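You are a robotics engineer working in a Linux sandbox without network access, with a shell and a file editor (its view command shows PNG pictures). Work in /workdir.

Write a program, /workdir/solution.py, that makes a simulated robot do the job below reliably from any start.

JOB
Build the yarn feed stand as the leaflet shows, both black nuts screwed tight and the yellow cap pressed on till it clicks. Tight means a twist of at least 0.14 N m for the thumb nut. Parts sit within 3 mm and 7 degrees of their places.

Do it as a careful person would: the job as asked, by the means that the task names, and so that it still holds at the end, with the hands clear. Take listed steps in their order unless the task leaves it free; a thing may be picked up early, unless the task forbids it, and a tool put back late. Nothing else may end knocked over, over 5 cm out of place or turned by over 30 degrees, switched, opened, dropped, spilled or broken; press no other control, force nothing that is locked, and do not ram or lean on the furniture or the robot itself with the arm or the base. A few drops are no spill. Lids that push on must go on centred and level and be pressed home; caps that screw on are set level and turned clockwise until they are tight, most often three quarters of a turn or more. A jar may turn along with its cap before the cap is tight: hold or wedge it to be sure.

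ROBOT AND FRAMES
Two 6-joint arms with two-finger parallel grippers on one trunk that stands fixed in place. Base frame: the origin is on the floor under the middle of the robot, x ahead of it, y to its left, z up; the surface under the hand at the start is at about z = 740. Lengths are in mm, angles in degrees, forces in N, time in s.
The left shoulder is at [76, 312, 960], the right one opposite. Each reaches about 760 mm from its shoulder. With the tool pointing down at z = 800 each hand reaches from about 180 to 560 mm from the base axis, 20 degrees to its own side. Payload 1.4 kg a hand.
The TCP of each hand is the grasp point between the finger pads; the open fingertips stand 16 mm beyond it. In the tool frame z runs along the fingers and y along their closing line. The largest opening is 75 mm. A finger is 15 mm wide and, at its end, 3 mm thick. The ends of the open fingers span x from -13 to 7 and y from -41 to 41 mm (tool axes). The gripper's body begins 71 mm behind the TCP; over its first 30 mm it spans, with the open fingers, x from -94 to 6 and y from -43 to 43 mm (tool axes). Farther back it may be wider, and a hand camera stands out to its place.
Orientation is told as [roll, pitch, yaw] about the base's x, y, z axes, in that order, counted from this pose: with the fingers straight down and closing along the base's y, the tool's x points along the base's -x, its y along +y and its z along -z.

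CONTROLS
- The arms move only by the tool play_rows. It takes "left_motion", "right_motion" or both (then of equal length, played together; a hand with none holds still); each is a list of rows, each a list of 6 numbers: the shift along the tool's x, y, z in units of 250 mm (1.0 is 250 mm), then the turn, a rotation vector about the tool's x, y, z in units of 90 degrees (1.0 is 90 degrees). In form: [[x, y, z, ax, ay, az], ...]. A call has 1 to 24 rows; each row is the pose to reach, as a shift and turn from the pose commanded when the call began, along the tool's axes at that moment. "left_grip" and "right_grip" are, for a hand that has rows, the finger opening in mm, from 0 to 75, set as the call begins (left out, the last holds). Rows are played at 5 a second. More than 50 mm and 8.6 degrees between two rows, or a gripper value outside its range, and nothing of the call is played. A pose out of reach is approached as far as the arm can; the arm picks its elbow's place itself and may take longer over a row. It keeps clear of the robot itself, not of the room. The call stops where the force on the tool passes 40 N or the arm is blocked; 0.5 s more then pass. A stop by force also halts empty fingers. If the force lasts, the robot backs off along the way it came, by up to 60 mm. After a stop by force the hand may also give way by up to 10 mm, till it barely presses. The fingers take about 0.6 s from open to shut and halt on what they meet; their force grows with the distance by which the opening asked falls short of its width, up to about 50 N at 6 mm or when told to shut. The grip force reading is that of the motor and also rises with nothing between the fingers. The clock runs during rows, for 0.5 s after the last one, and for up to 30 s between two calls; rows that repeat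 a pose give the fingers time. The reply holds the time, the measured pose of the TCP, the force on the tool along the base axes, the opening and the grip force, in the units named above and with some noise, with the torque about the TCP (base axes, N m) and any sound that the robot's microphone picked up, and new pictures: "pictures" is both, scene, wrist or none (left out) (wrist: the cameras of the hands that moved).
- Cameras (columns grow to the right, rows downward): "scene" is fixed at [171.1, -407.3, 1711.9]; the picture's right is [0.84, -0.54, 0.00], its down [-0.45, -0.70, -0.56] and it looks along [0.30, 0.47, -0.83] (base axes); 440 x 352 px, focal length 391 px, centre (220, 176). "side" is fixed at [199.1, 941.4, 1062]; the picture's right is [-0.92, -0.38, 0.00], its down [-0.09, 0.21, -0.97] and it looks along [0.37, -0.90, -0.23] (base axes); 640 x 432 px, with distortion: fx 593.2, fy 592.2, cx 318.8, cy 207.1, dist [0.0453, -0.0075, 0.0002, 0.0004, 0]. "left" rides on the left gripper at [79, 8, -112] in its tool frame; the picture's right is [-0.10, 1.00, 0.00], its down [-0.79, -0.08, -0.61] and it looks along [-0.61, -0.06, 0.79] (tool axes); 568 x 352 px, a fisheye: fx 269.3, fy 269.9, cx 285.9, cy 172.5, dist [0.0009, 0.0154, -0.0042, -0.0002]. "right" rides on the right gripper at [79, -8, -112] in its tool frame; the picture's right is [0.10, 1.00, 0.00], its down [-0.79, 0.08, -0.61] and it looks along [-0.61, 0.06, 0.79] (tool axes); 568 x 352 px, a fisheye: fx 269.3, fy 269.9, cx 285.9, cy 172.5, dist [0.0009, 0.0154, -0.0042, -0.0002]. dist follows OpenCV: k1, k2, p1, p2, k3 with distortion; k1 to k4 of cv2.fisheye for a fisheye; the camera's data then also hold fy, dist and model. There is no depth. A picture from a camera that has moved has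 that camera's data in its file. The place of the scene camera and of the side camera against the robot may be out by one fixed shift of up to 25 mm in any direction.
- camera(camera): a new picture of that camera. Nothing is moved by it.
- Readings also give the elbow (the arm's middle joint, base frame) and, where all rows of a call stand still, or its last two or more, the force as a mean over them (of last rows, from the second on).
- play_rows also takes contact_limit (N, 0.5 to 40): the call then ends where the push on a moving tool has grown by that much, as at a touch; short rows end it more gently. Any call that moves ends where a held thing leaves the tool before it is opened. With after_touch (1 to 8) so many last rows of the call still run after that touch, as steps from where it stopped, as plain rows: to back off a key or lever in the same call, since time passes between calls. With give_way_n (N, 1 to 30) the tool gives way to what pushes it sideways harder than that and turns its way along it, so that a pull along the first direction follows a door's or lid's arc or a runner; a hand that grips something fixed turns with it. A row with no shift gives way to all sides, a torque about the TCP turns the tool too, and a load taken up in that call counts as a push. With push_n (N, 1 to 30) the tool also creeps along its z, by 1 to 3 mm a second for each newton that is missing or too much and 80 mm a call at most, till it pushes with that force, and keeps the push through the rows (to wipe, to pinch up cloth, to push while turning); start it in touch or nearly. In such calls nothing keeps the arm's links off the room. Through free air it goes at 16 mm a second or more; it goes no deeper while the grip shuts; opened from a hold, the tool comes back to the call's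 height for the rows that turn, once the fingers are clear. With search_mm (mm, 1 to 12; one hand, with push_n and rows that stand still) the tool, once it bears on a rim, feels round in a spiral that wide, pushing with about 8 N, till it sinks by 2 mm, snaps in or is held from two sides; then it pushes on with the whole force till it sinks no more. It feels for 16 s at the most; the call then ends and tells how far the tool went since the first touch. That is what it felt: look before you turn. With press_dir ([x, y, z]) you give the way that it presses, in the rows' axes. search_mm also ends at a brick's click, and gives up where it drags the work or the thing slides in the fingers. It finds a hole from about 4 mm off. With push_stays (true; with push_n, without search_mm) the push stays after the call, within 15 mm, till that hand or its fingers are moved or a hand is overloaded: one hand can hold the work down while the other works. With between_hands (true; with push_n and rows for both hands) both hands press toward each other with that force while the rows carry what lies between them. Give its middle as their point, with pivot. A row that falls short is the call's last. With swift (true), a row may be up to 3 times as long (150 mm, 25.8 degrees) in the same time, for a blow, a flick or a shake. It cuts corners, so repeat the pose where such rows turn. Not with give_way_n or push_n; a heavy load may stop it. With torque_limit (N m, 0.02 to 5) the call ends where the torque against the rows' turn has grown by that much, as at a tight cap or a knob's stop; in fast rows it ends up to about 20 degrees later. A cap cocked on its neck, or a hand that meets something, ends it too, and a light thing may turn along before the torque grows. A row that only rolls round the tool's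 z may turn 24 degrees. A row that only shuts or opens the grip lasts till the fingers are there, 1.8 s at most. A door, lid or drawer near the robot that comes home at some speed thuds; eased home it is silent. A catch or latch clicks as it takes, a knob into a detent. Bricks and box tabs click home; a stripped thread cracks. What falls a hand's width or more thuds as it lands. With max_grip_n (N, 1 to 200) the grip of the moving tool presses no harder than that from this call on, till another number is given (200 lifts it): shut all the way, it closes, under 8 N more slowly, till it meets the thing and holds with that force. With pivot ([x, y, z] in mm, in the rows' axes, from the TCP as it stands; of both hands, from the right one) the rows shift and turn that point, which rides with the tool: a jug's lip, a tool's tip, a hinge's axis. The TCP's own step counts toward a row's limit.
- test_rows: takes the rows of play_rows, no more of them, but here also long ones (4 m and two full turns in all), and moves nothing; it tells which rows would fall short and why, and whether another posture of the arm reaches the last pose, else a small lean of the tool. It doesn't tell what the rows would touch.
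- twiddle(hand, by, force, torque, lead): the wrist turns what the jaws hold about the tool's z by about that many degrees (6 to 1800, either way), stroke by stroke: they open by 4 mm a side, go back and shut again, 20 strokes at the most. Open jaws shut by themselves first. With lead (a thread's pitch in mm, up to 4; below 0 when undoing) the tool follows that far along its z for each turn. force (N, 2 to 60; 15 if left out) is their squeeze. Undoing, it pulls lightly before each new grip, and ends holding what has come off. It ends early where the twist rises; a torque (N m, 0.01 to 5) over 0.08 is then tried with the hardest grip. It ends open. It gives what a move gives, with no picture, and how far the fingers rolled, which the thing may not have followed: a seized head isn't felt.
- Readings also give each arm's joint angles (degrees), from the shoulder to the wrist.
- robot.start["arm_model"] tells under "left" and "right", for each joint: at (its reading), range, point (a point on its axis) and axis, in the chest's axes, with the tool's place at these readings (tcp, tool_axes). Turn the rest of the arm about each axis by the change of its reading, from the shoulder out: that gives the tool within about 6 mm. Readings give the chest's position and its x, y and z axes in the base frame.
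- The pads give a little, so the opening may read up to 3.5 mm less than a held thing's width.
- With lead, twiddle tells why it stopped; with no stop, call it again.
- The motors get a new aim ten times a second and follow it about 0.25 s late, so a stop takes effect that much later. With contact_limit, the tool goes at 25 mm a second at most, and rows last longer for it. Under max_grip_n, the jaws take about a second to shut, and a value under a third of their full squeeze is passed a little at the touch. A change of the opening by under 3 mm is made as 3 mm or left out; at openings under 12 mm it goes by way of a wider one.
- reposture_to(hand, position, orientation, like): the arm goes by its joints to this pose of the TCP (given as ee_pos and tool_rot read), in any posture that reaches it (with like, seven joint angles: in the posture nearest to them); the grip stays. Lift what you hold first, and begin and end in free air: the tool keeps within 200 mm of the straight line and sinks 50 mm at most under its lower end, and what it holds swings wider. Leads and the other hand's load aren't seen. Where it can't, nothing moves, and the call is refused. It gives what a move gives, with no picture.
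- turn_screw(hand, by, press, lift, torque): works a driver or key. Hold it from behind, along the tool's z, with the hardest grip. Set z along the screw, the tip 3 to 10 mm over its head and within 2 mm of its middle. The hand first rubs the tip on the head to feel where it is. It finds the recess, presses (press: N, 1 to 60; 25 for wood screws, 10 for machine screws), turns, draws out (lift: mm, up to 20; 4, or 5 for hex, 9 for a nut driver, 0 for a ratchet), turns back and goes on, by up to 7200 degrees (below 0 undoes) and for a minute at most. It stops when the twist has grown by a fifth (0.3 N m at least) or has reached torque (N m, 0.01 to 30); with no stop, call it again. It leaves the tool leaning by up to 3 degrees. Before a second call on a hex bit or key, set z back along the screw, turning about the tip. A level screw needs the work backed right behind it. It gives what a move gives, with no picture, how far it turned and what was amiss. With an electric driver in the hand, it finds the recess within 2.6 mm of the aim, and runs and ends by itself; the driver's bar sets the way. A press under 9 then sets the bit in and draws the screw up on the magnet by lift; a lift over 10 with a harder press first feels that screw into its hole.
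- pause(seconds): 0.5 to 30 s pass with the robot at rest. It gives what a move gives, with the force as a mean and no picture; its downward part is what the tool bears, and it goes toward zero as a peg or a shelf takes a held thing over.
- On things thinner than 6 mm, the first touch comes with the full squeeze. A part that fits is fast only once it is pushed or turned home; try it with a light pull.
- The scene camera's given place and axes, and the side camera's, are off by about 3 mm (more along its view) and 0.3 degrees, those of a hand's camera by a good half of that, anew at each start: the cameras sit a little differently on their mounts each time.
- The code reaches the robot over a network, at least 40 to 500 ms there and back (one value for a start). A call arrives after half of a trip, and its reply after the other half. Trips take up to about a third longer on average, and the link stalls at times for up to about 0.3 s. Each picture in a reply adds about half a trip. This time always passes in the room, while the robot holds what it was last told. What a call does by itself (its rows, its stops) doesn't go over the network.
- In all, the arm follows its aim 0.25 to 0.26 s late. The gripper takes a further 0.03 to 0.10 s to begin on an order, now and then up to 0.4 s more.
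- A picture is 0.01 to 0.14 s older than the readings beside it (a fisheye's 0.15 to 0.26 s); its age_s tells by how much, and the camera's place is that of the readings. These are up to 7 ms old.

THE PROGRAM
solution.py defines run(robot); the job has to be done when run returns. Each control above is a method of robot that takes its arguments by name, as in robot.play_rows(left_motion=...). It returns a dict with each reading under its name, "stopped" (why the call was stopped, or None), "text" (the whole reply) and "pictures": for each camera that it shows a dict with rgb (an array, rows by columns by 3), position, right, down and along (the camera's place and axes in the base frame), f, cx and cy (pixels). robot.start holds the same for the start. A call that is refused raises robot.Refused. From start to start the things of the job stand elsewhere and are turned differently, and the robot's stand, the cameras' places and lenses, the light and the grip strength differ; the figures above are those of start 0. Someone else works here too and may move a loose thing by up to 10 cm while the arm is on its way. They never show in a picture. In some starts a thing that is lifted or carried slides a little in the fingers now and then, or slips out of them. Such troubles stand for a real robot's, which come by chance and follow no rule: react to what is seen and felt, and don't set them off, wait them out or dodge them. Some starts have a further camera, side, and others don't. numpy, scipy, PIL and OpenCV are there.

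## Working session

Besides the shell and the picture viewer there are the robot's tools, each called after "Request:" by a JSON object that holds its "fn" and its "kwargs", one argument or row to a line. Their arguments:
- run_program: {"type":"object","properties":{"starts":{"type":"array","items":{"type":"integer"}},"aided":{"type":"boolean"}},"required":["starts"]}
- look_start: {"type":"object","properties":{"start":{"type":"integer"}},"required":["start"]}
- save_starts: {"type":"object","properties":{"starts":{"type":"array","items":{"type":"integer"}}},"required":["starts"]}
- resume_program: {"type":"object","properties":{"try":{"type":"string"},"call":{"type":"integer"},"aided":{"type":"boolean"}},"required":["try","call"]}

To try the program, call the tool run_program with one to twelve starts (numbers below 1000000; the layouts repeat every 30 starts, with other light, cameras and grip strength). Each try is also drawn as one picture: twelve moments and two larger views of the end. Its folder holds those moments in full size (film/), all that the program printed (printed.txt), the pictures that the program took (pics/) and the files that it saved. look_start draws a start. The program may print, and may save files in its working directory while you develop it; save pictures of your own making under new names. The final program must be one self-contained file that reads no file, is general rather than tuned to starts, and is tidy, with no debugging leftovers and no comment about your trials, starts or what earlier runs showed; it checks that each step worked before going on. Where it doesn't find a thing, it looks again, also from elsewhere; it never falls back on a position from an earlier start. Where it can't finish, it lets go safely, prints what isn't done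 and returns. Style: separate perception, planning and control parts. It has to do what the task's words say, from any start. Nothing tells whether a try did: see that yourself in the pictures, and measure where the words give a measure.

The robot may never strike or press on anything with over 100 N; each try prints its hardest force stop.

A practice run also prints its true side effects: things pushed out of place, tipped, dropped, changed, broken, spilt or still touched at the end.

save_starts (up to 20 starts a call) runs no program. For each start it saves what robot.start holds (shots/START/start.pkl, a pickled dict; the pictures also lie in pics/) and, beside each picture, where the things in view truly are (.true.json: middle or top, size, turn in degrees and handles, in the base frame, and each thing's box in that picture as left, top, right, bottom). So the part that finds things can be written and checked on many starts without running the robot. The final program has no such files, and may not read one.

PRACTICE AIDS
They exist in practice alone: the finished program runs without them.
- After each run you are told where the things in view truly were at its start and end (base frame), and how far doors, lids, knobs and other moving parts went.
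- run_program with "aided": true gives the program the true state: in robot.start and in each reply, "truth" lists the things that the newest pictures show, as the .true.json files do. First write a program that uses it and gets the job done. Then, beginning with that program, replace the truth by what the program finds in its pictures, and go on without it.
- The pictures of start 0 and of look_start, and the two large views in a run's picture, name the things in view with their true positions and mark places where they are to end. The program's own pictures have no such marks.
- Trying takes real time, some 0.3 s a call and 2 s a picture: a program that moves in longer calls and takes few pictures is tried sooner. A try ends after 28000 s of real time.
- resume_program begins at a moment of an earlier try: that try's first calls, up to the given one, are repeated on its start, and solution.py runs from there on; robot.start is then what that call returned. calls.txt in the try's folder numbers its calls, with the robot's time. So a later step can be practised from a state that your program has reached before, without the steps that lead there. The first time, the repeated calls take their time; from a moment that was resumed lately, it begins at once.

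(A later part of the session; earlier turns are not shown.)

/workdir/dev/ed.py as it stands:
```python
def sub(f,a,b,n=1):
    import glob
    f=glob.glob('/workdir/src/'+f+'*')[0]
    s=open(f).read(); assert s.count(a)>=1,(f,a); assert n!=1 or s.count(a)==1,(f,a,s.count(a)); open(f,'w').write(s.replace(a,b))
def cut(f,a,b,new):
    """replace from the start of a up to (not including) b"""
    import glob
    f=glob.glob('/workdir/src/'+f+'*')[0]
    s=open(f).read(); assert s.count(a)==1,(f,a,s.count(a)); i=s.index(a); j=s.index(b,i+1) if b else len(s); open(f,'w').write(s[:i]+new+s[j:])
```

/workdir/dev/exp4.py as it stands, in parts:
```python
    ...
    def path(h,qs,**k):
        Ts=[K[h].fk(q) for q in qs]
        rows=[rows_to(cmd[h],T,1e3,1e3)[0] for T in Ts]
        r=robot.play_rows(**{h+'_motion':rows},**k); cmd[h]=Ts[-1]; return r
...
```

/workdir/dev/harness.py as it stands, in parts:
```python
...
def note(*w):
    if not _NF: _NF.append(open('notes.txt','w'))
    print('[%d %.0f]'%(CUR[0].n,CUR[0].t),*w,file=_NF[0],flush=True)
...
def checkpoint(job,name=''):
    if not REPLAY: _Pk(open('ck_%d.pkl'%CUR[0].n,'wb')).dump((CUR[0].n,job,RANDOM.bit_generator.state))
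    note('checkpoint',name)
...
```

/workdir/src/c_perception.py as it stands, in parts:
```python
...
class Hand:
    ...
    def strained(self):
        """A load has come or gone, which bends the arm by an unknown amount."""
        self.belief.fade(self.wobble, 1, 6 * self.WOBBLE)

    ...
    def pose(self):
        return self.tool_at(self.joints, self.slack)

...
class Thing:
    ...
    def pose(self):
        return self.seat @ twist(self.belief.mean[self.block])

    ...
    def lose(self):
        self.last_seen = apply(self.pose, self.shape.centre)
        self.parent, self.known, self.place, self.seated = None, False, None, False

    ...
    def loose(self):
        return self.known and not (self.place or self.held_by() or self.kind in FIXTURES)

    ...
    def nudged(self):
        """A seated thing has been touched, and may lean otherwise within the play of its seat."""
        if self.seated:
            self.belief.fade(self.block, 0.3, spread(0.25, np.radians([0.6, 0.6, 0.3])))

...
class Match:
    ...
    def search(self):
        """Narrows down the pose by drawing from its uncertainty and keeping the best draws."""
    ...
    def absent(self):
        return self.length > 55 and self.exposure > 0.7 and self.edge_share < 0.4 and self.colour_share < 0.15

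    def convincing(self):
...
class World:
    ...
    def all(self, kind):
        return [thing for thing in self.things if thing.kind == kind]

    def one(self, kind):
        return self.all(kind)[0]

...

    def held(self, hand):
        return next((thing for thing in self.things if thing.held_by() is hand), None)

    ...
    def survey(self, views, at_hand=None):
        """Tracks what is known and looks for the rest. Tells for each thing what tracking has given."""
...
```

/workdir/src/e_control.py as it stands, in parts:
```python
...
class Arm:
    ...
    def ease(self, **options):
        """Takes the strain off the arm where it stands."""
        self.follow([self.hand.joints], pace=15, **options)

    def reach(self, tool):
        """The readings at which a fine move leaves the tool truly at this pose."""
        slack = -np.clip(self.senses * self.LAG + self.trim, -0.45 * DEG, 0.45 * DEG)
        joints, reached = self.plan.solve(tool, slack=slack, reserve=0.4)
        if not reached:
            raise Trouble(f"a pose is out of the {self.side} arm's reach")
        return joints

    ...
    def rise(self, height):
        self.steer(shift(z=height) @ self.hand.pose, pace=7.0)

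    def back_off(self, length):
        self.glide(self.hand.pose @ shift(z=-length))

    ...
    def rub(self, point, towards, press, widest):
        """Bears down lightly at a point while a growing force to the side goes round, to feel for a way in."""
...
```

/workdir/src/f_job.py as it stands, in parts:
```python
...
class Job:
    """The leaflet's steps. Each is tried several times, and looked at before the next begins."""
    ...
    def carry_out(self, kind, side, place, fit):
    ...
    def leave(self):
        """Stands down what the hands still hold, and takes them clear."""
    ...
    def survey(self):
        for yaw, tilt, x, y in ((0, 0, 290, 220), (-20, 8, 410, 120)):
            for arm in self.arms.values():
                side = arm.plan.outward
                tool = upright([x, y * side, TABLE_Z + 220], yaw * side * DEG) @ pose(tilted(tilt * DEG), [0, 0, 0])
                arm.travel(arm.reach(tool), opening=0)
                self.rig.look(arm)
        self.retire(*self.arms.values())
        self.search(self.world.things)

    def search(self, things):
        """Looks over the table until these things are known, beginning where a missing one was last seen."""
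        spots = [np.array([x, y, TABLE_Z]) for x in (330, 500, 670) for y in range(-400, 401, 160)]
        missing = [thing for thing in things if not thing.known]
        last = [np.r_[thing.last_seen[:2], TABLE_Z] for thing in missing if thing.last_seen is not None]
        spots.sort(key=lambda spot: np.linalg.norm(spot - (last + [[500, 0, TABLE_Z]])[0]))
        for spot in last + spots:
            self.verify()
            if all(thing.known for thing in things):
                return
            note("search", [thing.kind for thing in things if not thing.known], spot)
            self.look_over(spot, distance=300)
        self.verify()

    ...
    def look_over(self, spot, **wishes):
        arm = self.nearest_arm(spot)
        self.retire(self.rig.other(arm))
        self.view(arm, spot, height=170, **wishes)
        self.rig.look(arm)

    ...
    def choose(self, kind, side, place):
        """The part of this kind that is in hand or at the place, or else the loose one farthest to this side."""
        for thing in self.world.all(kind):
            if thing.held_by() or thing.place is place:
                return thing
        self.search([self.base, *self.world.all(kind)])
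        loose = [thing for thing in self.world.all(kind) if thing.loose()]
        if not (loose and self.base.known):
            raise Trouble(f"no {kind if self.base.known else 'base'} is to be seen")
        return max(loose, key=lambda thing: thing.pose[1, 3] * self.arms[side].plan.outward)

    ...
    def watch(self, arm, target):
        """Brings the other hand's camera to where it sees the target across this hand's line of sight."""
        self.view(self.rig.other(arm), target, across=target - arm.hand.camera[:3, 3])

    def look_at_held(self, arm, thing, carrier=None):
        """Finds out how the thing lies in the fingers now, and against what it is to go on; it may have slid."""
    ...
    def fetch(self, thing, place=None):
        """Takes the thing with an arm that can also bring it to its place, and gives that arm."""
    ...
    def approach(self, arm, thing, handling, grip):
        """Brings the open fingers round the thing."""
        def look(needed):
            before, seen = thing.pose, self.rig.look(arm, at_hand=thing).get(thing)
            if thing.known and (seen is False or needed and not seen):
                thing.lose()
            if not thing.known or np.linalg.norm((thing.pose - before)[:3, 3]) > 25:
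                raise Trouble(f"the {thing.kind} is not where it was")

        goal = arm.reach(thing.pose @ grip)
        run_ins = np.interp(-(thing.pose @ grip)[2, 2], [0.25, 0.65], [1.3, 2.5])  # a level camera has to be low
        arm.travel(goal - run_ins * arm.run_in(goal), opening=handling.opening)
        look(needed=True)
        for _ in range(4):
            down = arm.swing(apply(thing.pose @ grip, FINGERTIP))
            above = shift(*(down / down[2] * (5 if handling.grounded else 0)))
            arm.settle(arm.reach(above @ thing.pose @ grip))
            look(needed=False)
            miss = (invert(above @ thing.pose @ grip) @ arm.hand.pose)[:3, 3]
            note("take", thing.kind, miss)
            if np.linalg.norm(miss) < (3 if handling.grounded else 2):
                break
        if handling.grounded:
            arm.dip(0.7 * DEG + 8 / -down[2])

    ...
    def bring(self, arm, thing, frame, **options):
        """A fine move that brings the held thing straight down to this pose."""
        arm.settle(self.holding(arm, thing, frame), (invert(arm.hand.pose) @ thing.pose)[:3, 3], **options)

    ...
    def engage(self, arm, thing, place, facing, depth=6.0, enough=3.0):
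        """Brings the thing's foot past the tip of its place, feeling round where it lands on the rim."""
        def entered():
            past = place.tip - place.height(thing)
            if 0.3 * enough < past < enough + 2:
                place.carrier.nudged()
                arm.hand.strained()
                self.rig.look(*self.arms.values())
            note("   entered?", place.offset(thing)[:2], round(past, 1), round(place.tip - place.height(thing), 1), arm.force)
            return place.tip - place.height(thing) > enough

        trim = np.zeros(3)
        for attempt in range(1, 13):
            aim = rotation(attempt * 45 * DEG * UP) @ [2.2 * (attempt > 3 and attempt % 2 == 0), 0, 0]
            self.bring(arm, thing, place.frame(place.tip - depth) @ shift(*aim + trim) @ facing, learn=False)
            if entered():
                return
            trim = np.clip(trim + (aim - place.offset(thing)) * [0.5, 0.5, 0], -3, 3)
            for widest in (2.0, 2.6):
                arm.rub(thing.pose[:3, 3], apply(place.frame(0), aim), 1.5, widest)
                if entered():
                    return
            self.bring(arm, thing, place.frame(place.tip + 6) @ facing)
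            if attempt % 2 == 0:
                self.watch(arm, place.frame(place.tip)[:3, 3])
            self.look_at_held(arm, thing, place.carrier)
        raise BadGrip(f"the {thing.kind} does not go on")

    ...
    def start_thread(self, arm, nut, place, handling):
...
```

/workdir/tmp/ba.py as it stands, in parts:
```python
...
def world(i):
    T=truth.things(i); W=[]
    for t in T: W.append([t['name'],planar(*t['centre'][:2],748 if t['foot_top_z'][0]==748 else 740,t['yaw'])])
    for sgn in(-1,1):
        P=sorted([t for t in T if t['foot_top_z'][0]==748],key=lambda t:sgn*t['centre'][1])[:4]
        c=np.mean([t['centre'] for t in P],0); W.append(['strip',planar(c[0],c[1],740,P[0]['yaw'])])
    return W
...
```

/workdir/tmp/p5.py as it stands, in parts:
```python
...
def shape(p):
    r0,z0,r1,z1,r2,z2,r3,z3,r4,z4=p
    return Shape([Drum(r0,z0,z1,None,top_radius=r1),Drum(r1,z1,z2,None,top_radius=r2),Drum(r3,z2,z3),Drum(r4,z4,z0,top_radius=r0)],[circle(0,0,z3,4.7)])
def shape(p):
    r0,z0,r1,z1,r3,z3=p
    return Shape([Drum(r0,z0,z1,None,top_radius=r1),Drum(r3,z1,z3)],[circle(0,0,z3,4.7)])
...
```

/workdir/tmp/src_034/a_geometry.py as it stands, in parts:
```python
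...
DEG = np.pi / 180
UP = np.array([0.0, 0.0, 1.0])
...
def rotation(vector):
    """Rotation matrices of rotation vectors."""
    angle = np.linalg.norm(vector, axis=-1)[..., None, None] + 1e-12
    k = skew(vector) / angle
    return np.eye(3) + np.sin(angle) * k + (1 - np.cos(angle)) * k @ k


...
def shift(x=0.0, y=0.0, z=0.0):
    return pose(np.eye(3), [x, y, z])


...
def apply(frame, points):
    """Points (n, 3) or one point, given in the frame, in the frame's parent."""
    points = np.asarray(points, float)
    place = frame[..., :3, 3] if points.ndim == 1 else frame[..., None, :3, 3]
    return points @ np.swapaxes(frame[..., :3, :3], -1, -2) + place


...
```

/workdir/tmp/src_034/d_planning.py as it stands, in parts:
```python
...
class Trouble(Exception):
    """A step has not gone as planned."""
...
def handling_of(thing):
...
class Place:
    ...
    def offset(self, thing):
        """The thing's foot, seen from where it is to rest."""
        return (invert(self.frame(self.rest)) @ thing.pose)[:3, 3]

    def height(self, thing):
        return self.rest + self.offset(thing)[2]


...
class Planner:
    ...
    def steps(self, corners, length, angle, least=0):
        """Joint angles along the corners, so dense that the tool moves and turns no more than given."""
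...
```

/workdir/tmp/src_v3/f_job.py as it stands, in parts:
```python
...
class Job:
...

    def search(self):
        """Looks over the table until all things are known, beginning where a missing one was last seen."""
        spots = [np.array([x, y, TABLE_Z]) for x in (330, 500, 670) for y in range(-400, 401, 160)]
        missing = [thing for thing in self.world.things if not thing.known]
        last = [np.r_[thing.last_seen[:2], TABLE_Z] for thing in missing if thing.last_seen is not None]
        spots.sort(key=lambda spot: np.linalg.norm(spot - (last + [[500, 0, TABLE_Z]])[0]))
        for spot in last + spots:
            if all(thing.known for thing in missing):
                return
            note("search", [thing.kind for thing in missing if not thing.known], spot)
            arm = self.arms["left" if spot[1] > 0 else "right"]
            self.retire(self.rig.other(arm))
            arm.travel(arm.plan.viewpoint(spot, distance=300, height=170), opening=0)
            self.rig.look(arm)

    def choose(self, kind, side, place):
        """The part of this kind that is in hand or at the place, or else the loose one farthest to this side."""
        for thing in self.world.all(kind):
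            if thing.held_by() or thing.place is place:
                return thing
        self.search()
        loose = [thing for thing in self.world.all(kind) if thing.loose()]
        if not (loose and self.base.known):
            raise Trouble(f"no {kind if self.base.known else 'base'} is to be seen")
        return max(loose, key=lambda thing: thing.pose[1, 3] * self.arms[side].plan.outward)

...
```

View /workdir/tmp/m.png

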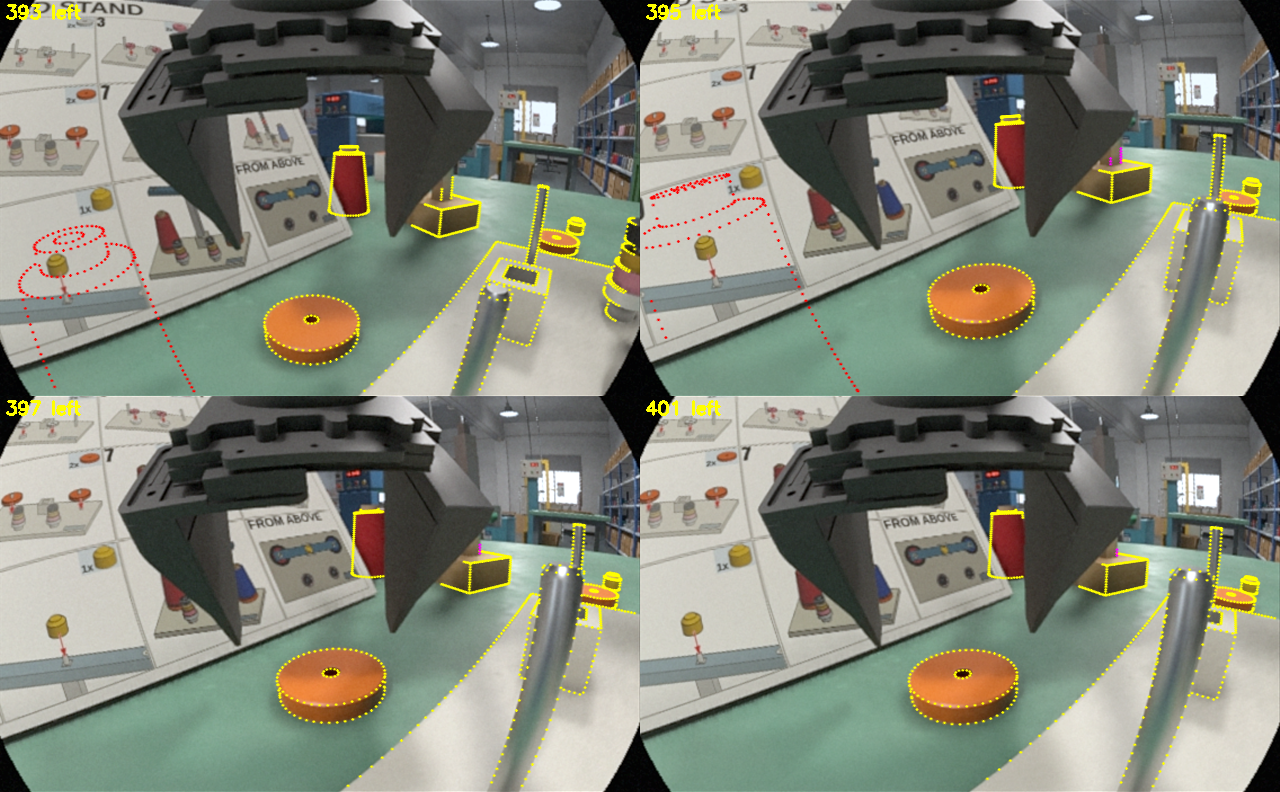

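```bash
cd /workdir && cat > tmp/missst.py <<'EOF'
import glob,re,numpy as np
rows=[]
for f in sorted(glob.glob('runs/0*/notes.txt')):
    if int(f[5:8])<24: continue
    k=0
    for l in open(f,errors='ignore'):
        m=re.search(r'^\[(\d+) .*take (.*?) \[(.*)\]',l)
        if m:
            v=np.linalg.norm([float(x) for x in m.group(3).split()]); rows.append((k,v,m.group(2),f[5:-10],m.group(1))); k+=1
        elif 'plan' in l or 'shut' in l or 'checkpoint' in l: k=0
for k in range(4):
    v=np.array([r[1] for r in rows if r[0]==k]); print(k,len(v),np.percentile(v,[50,90,99,100]).round(1))
    print('   ',[(round(r[1]),r[2],r[3],r[4]) for r in rows if r[0]==k and r[1]>(14 if k==0 else 8)][:14])
EOF
python3 tmp/missst.py | cut -c1-900
PRE='
_t=World.track
def _tr(self,thing,views,may_shift=True):
    if thing.kind=="blue cone":
        for v in views:
            m=self.match(thing,v).fit(); print("blue",round(m.length),round(m.exposure,2),round(m.edge_share,2),round(m.colour_share,2))
    return _t(self,thing,views,may_shift)
World.track=_tr' timeout 300 python3 dev/ov.py 034_start1037 389 393 395 397 | grep "^blue"; grep -a "FOUND" runs/034_start*/notes.txt | cut -c10-120; cat runs/034_start1037/printed.txt | tail -5 | cut -c1-200
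```

```text
0 1141 [ 2.1  5.  10.2 29.1]
    [(18, 'cap', '029_start280', '628'), (29, 'cone seat', '034_start1037', '395')]
1 421 [ 2.7  5.  10.  20.6]
    [(9, 'cap', '027_start225', '303'), (9, 'guide bar', '027_start234', '277'), (9, 'guide bar', '027_start234', '294'), (10, 'guide bar', '027_start234', '311'), (10, 'guide bar', '027_start234', '328'), (19, 'cap', '029_start280', '630'), (9, 'guide bar', '032_start333', '121'), (10, 'guide bar', '032_start333', '139'), (11, 'guide bar', '032_start333', '157'), (10, 'guide bar', '032_start333', '175'), (10, 'guide bar', '032_start333', '193'), (9, 'guide bar', '032_start333', '211'), (10, 'guide bar', '032_start333', '229'), (8, 'guide bar', '032_start333', '247')]
2 264 [ 2.6  5.1 10.5 19.6]
    [(8, 'cap', '027_start225', '305'), (8, 'guide bar', '027_start234', '279'), (9, 'guide bar', '027_start234', '296'), (10, 'guide bar', '027_start234', '313'), (10, 'guide bar', '027_start234', '330'), (10, 'guide bar', '027_start234', '347'), (17, 'cap', '029_start280', '632'), (9, 'guide bar', '032_start333', '123'), (10, 'guide bar', '032_start333', '141'), (10, 'guide bar', '032_start333', '159'), (11, 'guide bar', '032_start333', '177'), (10, 'guide bar', '032_start333', '195'), (9, 'guide bar', '032_start333', '213'), (10, 'guide bar', '032_start333', '231')]
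3 179 [ 2.4  8.1 11.8 20.2]
    [(9, 'cap', '027_start225', '307'), (8, 'guide bar', '027_start234', '281'), (9, 'guide bar', '027_start234', '298'), (10, 'guide bar', '027_start234', '315'), (10, 'guide bar', '027_start234', '332'), (10, 'guide bar', '027_start234', '349'), (9, 'mast', '029_start264', '599'), (17, 'cap', '029_start280', '634'), (9, 'guide bar', '032_start333', '125'), (10, 'guide bar', '032_start333', '143'), (10, 'guide bar', '032_start333', '161'), (10, 'guide bar', '032_start333', '179'), (10, 'guide bar', '032_start333', '197'), (10, 'guide bar', '032_start333', '215')]
blue 524 0.61 0.14 0.0
blue 443 0.7 0.17 0.0
blue 351 0.82 0.11 0.0
start1034/notes.txt:[53 132] FOUND cap [ 589. -177.  740.]
start1035/notes.txt:[459 1162] FOUND red cone [ 667. -233.  740.]
start1037/notes.txt:[425 1094] FOUND blue cone [538. 209. 740.]
start1038/notes.txt:[14 30] FOUND block [685. -73. 740.]
start1040/notes.txt:[409 1123] FOUND cone seat [592. 252. 740.]
start1041/notes.txt:[14 31] FOUND block [740. -73. 740.]
start1041/notes.txt:[136 297] FOUND brass weight [325. 365. 748.]
start1043/notes.txt:[530 1306] FOUND blue cone [616. 285. 740.]
cone seat: the fingers did not get the cone seat
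```

```bash
cd /workdir && awk -F'[][ ]' '$2>=618 && $2<=662' runs/029_start280/notes.txt | cut -c1-130 | head -30; PRE='
_t=World.track
def _tr(self,thing,views,may_shift=True):
    if thing.kind=="red cone":
        for v in views:
            m=self.match(thing,v).fit(); print("red",CUR[0].n,round(m.length),round(m.exposure,2),round(m.edge_share,2),round(m.colour_share,2),thing.pose[:3,3].round())
    return _t(self,thing,views,may_shift)
World.track=_tr' timeout 400 python3 dev/ov.py 034_start1035 $(ls runs/034_start1035/ck_*.pkl | sed 's/.*ck_//;s/.pkl//' | sort -n | awk '$1<459' | tail -1) 459 | grep "^red" | tail -8;  awk -F'[][ ]' '$2>=440 && $2<=470' runs/034_start1035/notes.txt | cut -c1-130
```

```text
[619 1410] FOUND cap [ 449. -102.  751.]
[619 1410] verify cap [ 448.88 -102.07  751.23]
[621 1415] verify cap [ 448.97 -101.81  750.96]
[623 1420] taker [np.float64(4.4), np.float64(inf)]
[623 1420] plan right cap 100
[628 1437] take cap [ -4.73   1.97 -17.39]
[630 1442] take cap [ -9.65  -2.15 -15.99]
[632 1446] take cap [ -2.59  -1.1  -16.3 ]
[634 1451] take cap [ -1.48  -0.72 -16.42]
[637 1458]   shut True 0.0 [14.03  2.6  23.71]
[637 1458] TROUBLE the fingers did not get the cap
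[641 1464] taker [np.float64(3.1), np.float64(17.2)]
[641 1464] plan right cap 100
[644 1477] shifted right cap [-0.6  6.6  0.   1.9  0.4  0.1] 0.19 1
[646 1481] take cap [ 0.03 -4.19 -7.14]
[648 1486] shifted right strip [-0.1  0.7  0.1  0.   0.  -0. ] 0.72 13
[648 1486] take cap [ 0.78 -0.72 -6.34]
[650 1490] take cap [ 1.68 -1.13 -6.22]
[652 1495] take cap [ 2.14 -2.21 -6.29]
[655 1501]   shut True 20.7 [12.76  0.57 16.26]
[657 1505]   lifted [ 0.69  0.15 20.95] [-0.12  0.06  0.07]
[661 1519] held cap True True [12.18  0.59 15.76] 20.7 0.47
red 440 41 0.02 1.0 0.5 [ 668. -233.  739.]
red 443 88 0.09 0.91 1.0 [ 668. -233.  739.]
red 449 144 0.44 0.66 0.5 [ 668. -233.  739.]
red 449 420 1.0 0.97 1.0 [ 668. -233.  739.]
red 451 89 0.46 0.64 0.33 [ 667. -233.  739.]
red 451 432 1.0 0.97 1.0 [ 667. -233.  739.]
red 459 93 0.72 0.38 0.05 [ 667. -233.  739.]
red 459 438 1.0 0.95 1.0 [ 667. -233.  739.]
[440 1116] take cone seat [ 0.86 -0.76 -1.04]
[443 1123]   shut True 52.8 [ 2.43  0.2  17.05]
[445 1127]   lifted [ 1.22  0.67 22.32] [0.05 0.08 0.02]
[449 1140] held cone seat True True [ 2.13  0.12 17.56] 52.8 0.55
[451 1145] held cone seat True True [ 2.18  0.13 17.28] 52.8 0.27
[452 1150]    entered? [0.41 0.26] 5.7 5.7 [1.  0.4 1.3]
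[453 1152]    lower [ 0.15  0.2  45.26] [0.26 0.52 1.39]
[454 1154]    lower [ 0.1   0.13 16.52] [0.05 0.13 1.42]
[455 1156]    lower [-0.51 -0.38 -0.41] [-1.09 -0.65  3.64]
[459 1162] LOST red cone [ 667. -233.  739.]
[459 1162] FOUND red cone [ 667. -233.  740.]
[459 1162] confirm True [ 0.32 -0.17  0.14] 0.3
[459 1162] checkpoint red cone right
[459 1162] verify red cone [ 666.55 -232.51  739.86]
[464 1181] taker [np.float64(0.6)]
[464 1181] plan right red cone 55
[469 1194] take red cone [ 2.63  0.17 -1.99]
```

```bash
cd /workdir && cat > tmp/rubst.py <<'EOF'
import glob,re,numpy as np,collections
R=collections.defaultdict(list); T=collections.defaultdict(list)
for f in sorted(glob.glob('runs/0*/notes.txt')):
    if int(f[5:8])<24: continue
    name=None;k=0;n=0
    for l in open(f,errors='ignore'):
        m=re.search(r'checkpoint (.*) (left|right)',l)
        if m:
            if n: T[name].append(n)
            name=m.group(1)+' '+m.group(2)[0]; k=n=0
        if 'held ' in l: k=0
        m=re.search(r'entered\? \[\s*(\S+)\s+(\S+)\s*\] (\S+) (\S+)',l)
        if m: R[name].append((k,*map(float,m.groups()))); k+=1;n+=1
    if n: T[name].append(n)
np.set_printoptions(precision=1,suppress=True,linewidth=160)
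for name,rows in R.items():
    a=np.array(rows); e=1.5 if 'nut' in name else 3
    print(name.ljust(16),'n',len(T[name]),'max',sorted(T[name])[-3:],*['| %d ok%.2f f'%((s:=a[a[:,0]==k]).shape[0],(s[:,4]>e).mean() if len(s) else 0)+str(s[s[:,4]<=e,1:3].mean(0) if (s[:,4]<=e).any() else '') for k in range(3)])
EOF
python3 tmp/rubst.py 2>/dev/null
```

```text
tension disc l   n 54 max [1, 1, 2] | 54 ok0.98 f[-0.8 -2.6] | 1 ok1.00 f | 0 ok0.00 f
tension disc r   n 54 max [2, 2, 2] | 54 ok0.94 f[-0.2  0.6] | 3 ok1.00 f | 0 ok0.00 f
wax ring l       n 55 max [3, 4, 4] | 58 ok0.93 f[ 0.8 -2.1] | 4 ok0.00 f[ 0.4 -2.1] | 4 ok0.50 f[-1.2 -2.1]
wax ring r       n 54 max [2, 2, 2] | 54 ok0.94 f[-0.5  1.6] | 3 ok1.00 f | 0 ok0.00 f
brass weight l   n 48 max [1, 1, 4] | 49 ok0.98 f[-1.2 -2.3] | 1 ok0.00 f[-1.2 -2.9] | 1 ok0.00 f[ 0.1 -2.1]
brass weight r   n 48 max [2, 2, 2] | 48 ok0.92 f[2.1 0.1] | 4 ok1.00 f | 0 ok0.00 f
thumb nut l      n 48 max [13, 22, 43] | 93 ok0.37 f[ 0.3 -1.8] | 59 ok0.19 f[ 0.  -2.6] | 48 ok0.06 f[-0.3 -3.9]
thumb nut r      n 48 max [6, 7, 7] | 62 ok0.40 f[ 1.4 -0.4] | 37 ok0.38 f[ 1.4 -0.5] | 23 ok0.39 f[ 1.2 -0.1]
cone seat l      n 56 max [4, 4, 5] | 60 ok0.83 f[ 1.3 -0.6] | 10 ok0.60 f[ 1.9 -0.2] | 4 ok0.00 f[2.9 5.5]
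cone seat r      n 56 max [4, 4, 5] | 59 ok0.93 f[0.5 2.5] | 4 ok0.25 f[0.3 3.8] | 3 ok0.00 f[-0.3  5.6]
red cone r       n 54 max [2, 2, 2] | 54 ok0.93 f[-0.4  1.4] | 3 ok1.00 f | 0 ok0.00 f
blue cone l      n 56 max [2, 2, 4] | 57 ok0.88 f[2.7 0.9] | 7 ok0.86 f[6.2 6.2] | 1 ok0.00 f[8.  9.4]
mast r           n 72 max [4, 7, 43] | 95 ok0.52 f[-0.9  2.9] | 46 ok0.67 f[-2.3  5.3] | 15 ok0.00 f[-3.2  4.2]
guide bar l      n 63 max [18, 23, 28] | 105 ok0.59 f[0.5 0.2] | 43 ok0.02 f[ 0.5 -0.5] | 42 ok0.10 f[ 0.2 -1.1]
cap r            n 65 max [24, 30, 38] | 153 ok0.07 f[-0.   1.4] | 142 ok0.18 f[-1.3  1.7] | 116 ok0.24 f[-2.   2.7]
```

```bash
cd /workdir && cat > tmp/e3.py <<'EOF'
import sys
sys.path.insert(0, "dev")
from ed import sub, cut
sub("c", '''        return self.length > 55 and self.exposure > 0.7 and self.edge_share < 0.4 and self.colour_share < 0.15
''', '''        in_view = self.length > 55 and self.exposure > 0.7 or self.length > 250
        return in_view and self.edge_share < 0.4 and self.colour_share < 0.15
''')
sub("f", '''        self.search([self.base, *self.world.all(kind)])
''', '''        self.search()
''')
sub("f", '''        self.search(self.world.things)
''', '''''')
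sub("f", '''    def search(self, things):
        """Looks over the table until these things are known, beginning where a missing one was last seen."""
''', '''    def search(self):
        """Looks over the table until all things are known, beginning where a missing one was last seen."""
        things = self.world.things
''')
cut("f", '''        def look(needed):
''', '''        goal = arm.reach(thing.pose @ grip)
''', '''        def look(needed):
            before = {other: other.pose for other in [thing, *self.world.tall_round(thing)]}
            seen = self.rig.look(arm, at_hand=thing).get(thing)
            if thing.known and (seen is False or needed and not seen):
                thing.lose()
            for other, frame in before.items():
                if not other.known or np.linalg.norm((other.pose - frame)[:3, 3]) > 25:
                    raise Trouble(f"the {other.kind} is not where it was")

''')
sub("f", '''            if np.linalg.norm(miss) < (3 if handling.grounded else 2):
                break
''', '''            if np.linalg.norm(miss) > 15:
                arm.ease()
                arm.back_off(45)
                self.look_over(thing.pose[:3, 3], distance=300)
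                raise Trouble(f"the hand does not get down to the {thing.kind}")
            if np.linalg.norm(miss) < (3 if handling.grounded else 2):
                break
''')
sub("c", '''    def held(self, hand):
''', '''    def tall_round(self, thing):
        """The tall loose things that a hand could meet on its way to this one."""
        return [other for other in self.things if other.loose() and other.shape.height > 50
                and np.linalg.norm((other.pose - thing.pose)[:3, 3]) < 200]

    def held(self, hand):
''')
sub("f", '''        trim = np.zeros(3)
''', '''        trim, pull = np.zeros((2, 3))  # these make up for how far off the foot lands, and for its drift in rubbing
''')
sub("f", '''                arm.rub(thing.pose[:3, 3], apply(place.frame(0), aim), 1.5, widest)
                if entered():
                    return
''', '''                arm.rub(thing.pose[:3, 3], apply(place.frame(0), aim + trim + pull), 1.5, widest)
                if entered():
                    return
                pull = np.clip(pull + (aim - place.offset(thing)) * [0.6, 0.6, 0], -4, 4)
''')
EOF
python3 tmp/e3.py; grep -n "def survey" -A22 src/f_job.py; cat dev/build.py; sed -n 1,60p dev/mock.py | cut -c1-200
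```

```text
101:    def survey(self):
102-        for yaw, tilt, x, y in ((0, 0, 290, 220), (-20, 8, 410, 120)):
103-            for arm in self.arms.values():
104-                side = arm.plan.outward
105-                tool = upright([x, y * side, TABLE_Z + 220], yaw * side * DEG) @ pose(tilted(tilt * DEG), [0, 0, 0])
106-                arm.travel(arm.reach(tool), opening=0)
107-                self.rig.look(arm)
108-        self.retire(*self.arms.values())
109-
110-    def search(self):
111-        """Looks over the table until all things are known, beginning where a missing one was last seen."""
112-        things = self.world.things
113-        spots = [np.array([x, y, TABLE_Z]) for x in (330, 500, 670) for y in range(-400, 401, 160)]
114-        missing = [thing for thing in things if not thing.known]
115-        last = [np.r_[thing.last_seen[:2], TABLE_Z] for thing in missing if thing.last_seen is not None]
116-        spots.sort(key=lambda spot: np.linalg.norm(spot - (last + [[500, 0, TABLE_Z]])[0]))
117-        for spot in last + spots:
118-            self.verify()
119-            if all(thing.known for thing in things):
120-                return
121-            note("search", [thing.kind for thing in things if not thing.known], spot)
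122-            self.look_over(spot, distance=300)
123-        self.verify()
"""build.py [dev file | RUN:CALL ...] : concatenates src/*.py (+ dev extras, + a checkpoint) into solution.py"""
import glob,sys,zlib,base64,re
src=''.join(open(f).read() for f in sorted(glob.glob('/workdir/src/*.py')))
open('/workdir/dev/lib.py','w').write(src)
if len(sys.argv)>1 and sys.argv[1]=='lib': sys.exit()
if len(sys.argv)==1:
    src=src.replace('def note(*words):\n    pass\n\n\n','')
    src=re.sub(r'^ *note\(.*\n','',src,flags=re.M)
    assert 'note(' not in src
    compile(src,'solution.py','exec')
for f in sys.argv[1:]:
    if ':' in f:
        r,n=f.split(':'); d=sorted(glob.glob('/workdir/runs/'+r+'*'))[-1]
        src+='\nCKPT=%r\n'%base64.b64encode(zlib.compress(open(d+'/ck_%s.pkl'%n,'rb').read()))
    else: src+='\n\n'+open('/workdir/dev/'+f).read()
open('/workdir/solution.py','w').write(src)
"""kinematic dry run of the whole job from the truths: mock.py [-m SEED] [-s steps] layouts"""
import os,sys
os.environ['OMP_NUM_THREADS']=os.environ['OPENBLAS_NUM_THREADS']='1'
sys.path.insert(0,'/workdir/dev'); sys.path.insert(0,'/workdir/tmp')
import lib,time,traceback
from lib import *
from t2 import setup
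lib.checkpoint=lambda *a:None
V='-v' in sys.argv
def note(*w):
    if V: print(*w)
lib.note=note
JOB=[None]; STAT={}
def play(self,aims,opening=None,**k):
    q=self.hand.joints
    for a in aims: q=np.clip(q,a-self.lag(q),a+self.lag(q))
    STAT['t']+=len(aims)*.2+.8
    self.aim=np.array(aims[-1]); w=self.hand.opening
    if opening is not None:
        w=opening; tip=apply(self.hand.pose,(0,0,6))
        if opening==0:
            for t in JOB[0].world.things:
                if t.known and t.kind not in FIXTURES and t.shape.solids[0].distance(apply(invert(t.pose),tip))<(8 if t.kind in('cap','thumb nut','cone seat') or toppled(t.pose) else 2):
                    w=12.9 if t.kind=='guide bar' and abs(self.hand.pose[2,1])>.7 else handling_of(t).width
                if t.known and t.kind.endswith('cone') and t.shape.solids[1].distance(apply(invert(t.pose),apply(self.hand.pose,(5,0,11))))<0: w=22
        if k.get('max_grip_n')==200: JOB[0].rig.clicks+=0
    self.hand.joints,self.hand.opening=q,w; self.hand.slack=np.clip(q-self.aim,-.45*DEG,.45*DEG)
    JOB[0].rig.clicks+=1
    return None
Arm.play=play
Arm.read=lambda s,r:s.__dict__.update(force=np.zeros(3),torque=np.zeros(3))
Rig.look=lambda self,*a:{t:True for t in self.world.things if t.known}
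Thing.doubt=lambda s,o:0.
Thing.centred_in=lambda s,h:None
Hand.touches=lambda *a:None
Job.tighten=lambda *a:True
_turn=getattr(Job,"turn",None)
Job.turn=lambda self,*a:(_turn(self,*a),a[1][2,3]<TABLE_Z+61.2)[1]
_route=Planner.route
def route(self,goal,*a,**k):
    start=self.hand.joints
    try: c=_route(self,goal,*a,**k)
    except Trouble:
        if V: print('start',start/DEG,'goal',goal/DEG,self.clearance(np.array([start,goal])))
        STAT['fail']=(self,goal); raise
    g=self.clearance(self.steps([start,*c],12,4*DEG)); ends=self.clearance(np.array([start,goal]))
    if g.min()<min(ends.min(),12)-3: STAT['tight'].append('%s %.0f(%.0f,%.0f)'%(sys._getframe(2).f_code.co_name,g.min(),*ends))
    return c
Planner.route=route
def dry(i,steps=None,seed=None):
    j=JOB[0]=setup(i); out=[]; t0=time.time(); STAT.update(t=0,tight=[])
    for a in j.arms.values(): a.hand.joints=a.aim=a.plan.home()
    rng=np.random.default_rng(seed)
    for n,(kind,side,place,fit) in enumerate(j.steps):
        c=[t for t in j.world.all(kind) if t.loose()]
        if not c: out.append('no '+kind); continue
        th=max(c,key=lambda t:t.pose[1,3]*j.arms[side].plan.outward)
        if steps and n not in steps: j.lodge(th,place,place.rest); continue
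        if seed is not None and kind!='mast':
            for _ in range(200):
```

```bash
cd /workdir && sed -i 's/^Rig.look=lambda self,\*a:/Rig.look=lambda self,*a,**k:/' dev/mock.py && cat > dev/exp14.py <<'EOF'
STEPS=[6,12,14]
_co=Job.carry_out
def _carry(self,kind,side,place,fit): checkpoint(self,kind+' '+side); return _co(self,kind,side,place,fit)
Job.carry_out=_carry
_init=Trouble.__init__
def _ti(self,*a): note('TROUBLE',*a); _init(self,*a)
Trouble.__init__=_ti
def experiment(robot):
    j=Job(robot); j.survey(); j.steps=[j.steps[i] for i in STEPS]
    try:
        while j.steps:
            j.carry_out(*j.steps[0]); j.steps.pop(0)
        note('DONE')
    except Trouble as t: print('GAVE UP',t)
    j.leave()
def _engage(self,arm,thing,place,facing,new,depth=6.0,enough=3.0):
        def entered():
            past = place.tip - place.height(thing)
            if 0.3 * enough < past < enough + 2:
                place.carrier.nudged()
                arm.hand.strained()
                self.rig.look(*self.arms.values())
            note("   entered?", place.offset(thing)[:2], round(past, 1), round(place.tip - place.height(thing), 1), arm.force)
            return place.tip - place.height(thing) > enough
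        trim, pull = np.zeros((2, 3))
        for attempt in range(1, 5):
            aim = rotation(attempt * 45 * DEG * UP) @ [2.2 * (attempt > 3 and attempt % 2 == 0), 0, 0]
            self.bring(arm, thing, place.frame(place.tip - depth) @ shift(*aim + trim) @ facing, learn=False)
            if entered(): return True
            trim = np.clip(trim + (aim - place.offset(thing)) * [0.5, 0.5, 0], -3, 3)
            for widest in (2.0, 2.6):
                arm.rub(thing.pose[:3, 3], apply(place.frame(0), aim + new*(trim + pull)), 1.5, widest)
                if entered(): return True
                pull = np.clip(pull + (aim - place.offset(thing)) * [0.6, 0.6, 0], -4, 4)
            self.bring(arm, thing, place.frame(place.tip + 6) @ facing)
            if attempt % 2 == 0: self.watch(arm, place.frame(place.tip)[:3, 3])
            self.look_at_held(arm, thing, place.carrier)
        return False
_e2=Job.engage
def _rep(self,arm,thing,place,facing,**k):
    if thing.kind=='mast': return _e2(self,arm,thing,place,facing,**k)
    first=int(thing.pose[0,3]*100)%2
    for i in range(6):
        new=(i+first)%2; note('TRIAL',thing.kind,new)
        ok=_engage(self,arm,thing,place,facing,new,**k); note('RESULT',ok)
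        if ok:
            arm.ease(); arm.rise(14)
            self.bring(arm, thing, place.frame(place.tip + 6) @ facing)
            self.look_at_held(arm, thing, place.carrier)
    note('TRIAL',thing.kind,1)
    _e2(self,arm,thing,place,facing,**k); note('RESULT',True)
Job.engage=_rep
def _screw(self,nut,place):
    arm=self.fetch(nut,place); self.start_thread(arm,nut,place,handling_of(nut)); arm.back_off(30)
Job.screw_on=_screw
EOF
python3 dev/build.py lib && timeout 300 python3 dev/mock.py 17 24; python3 dev/build.py harness.py exp14.py
```

```text
(no output)
```

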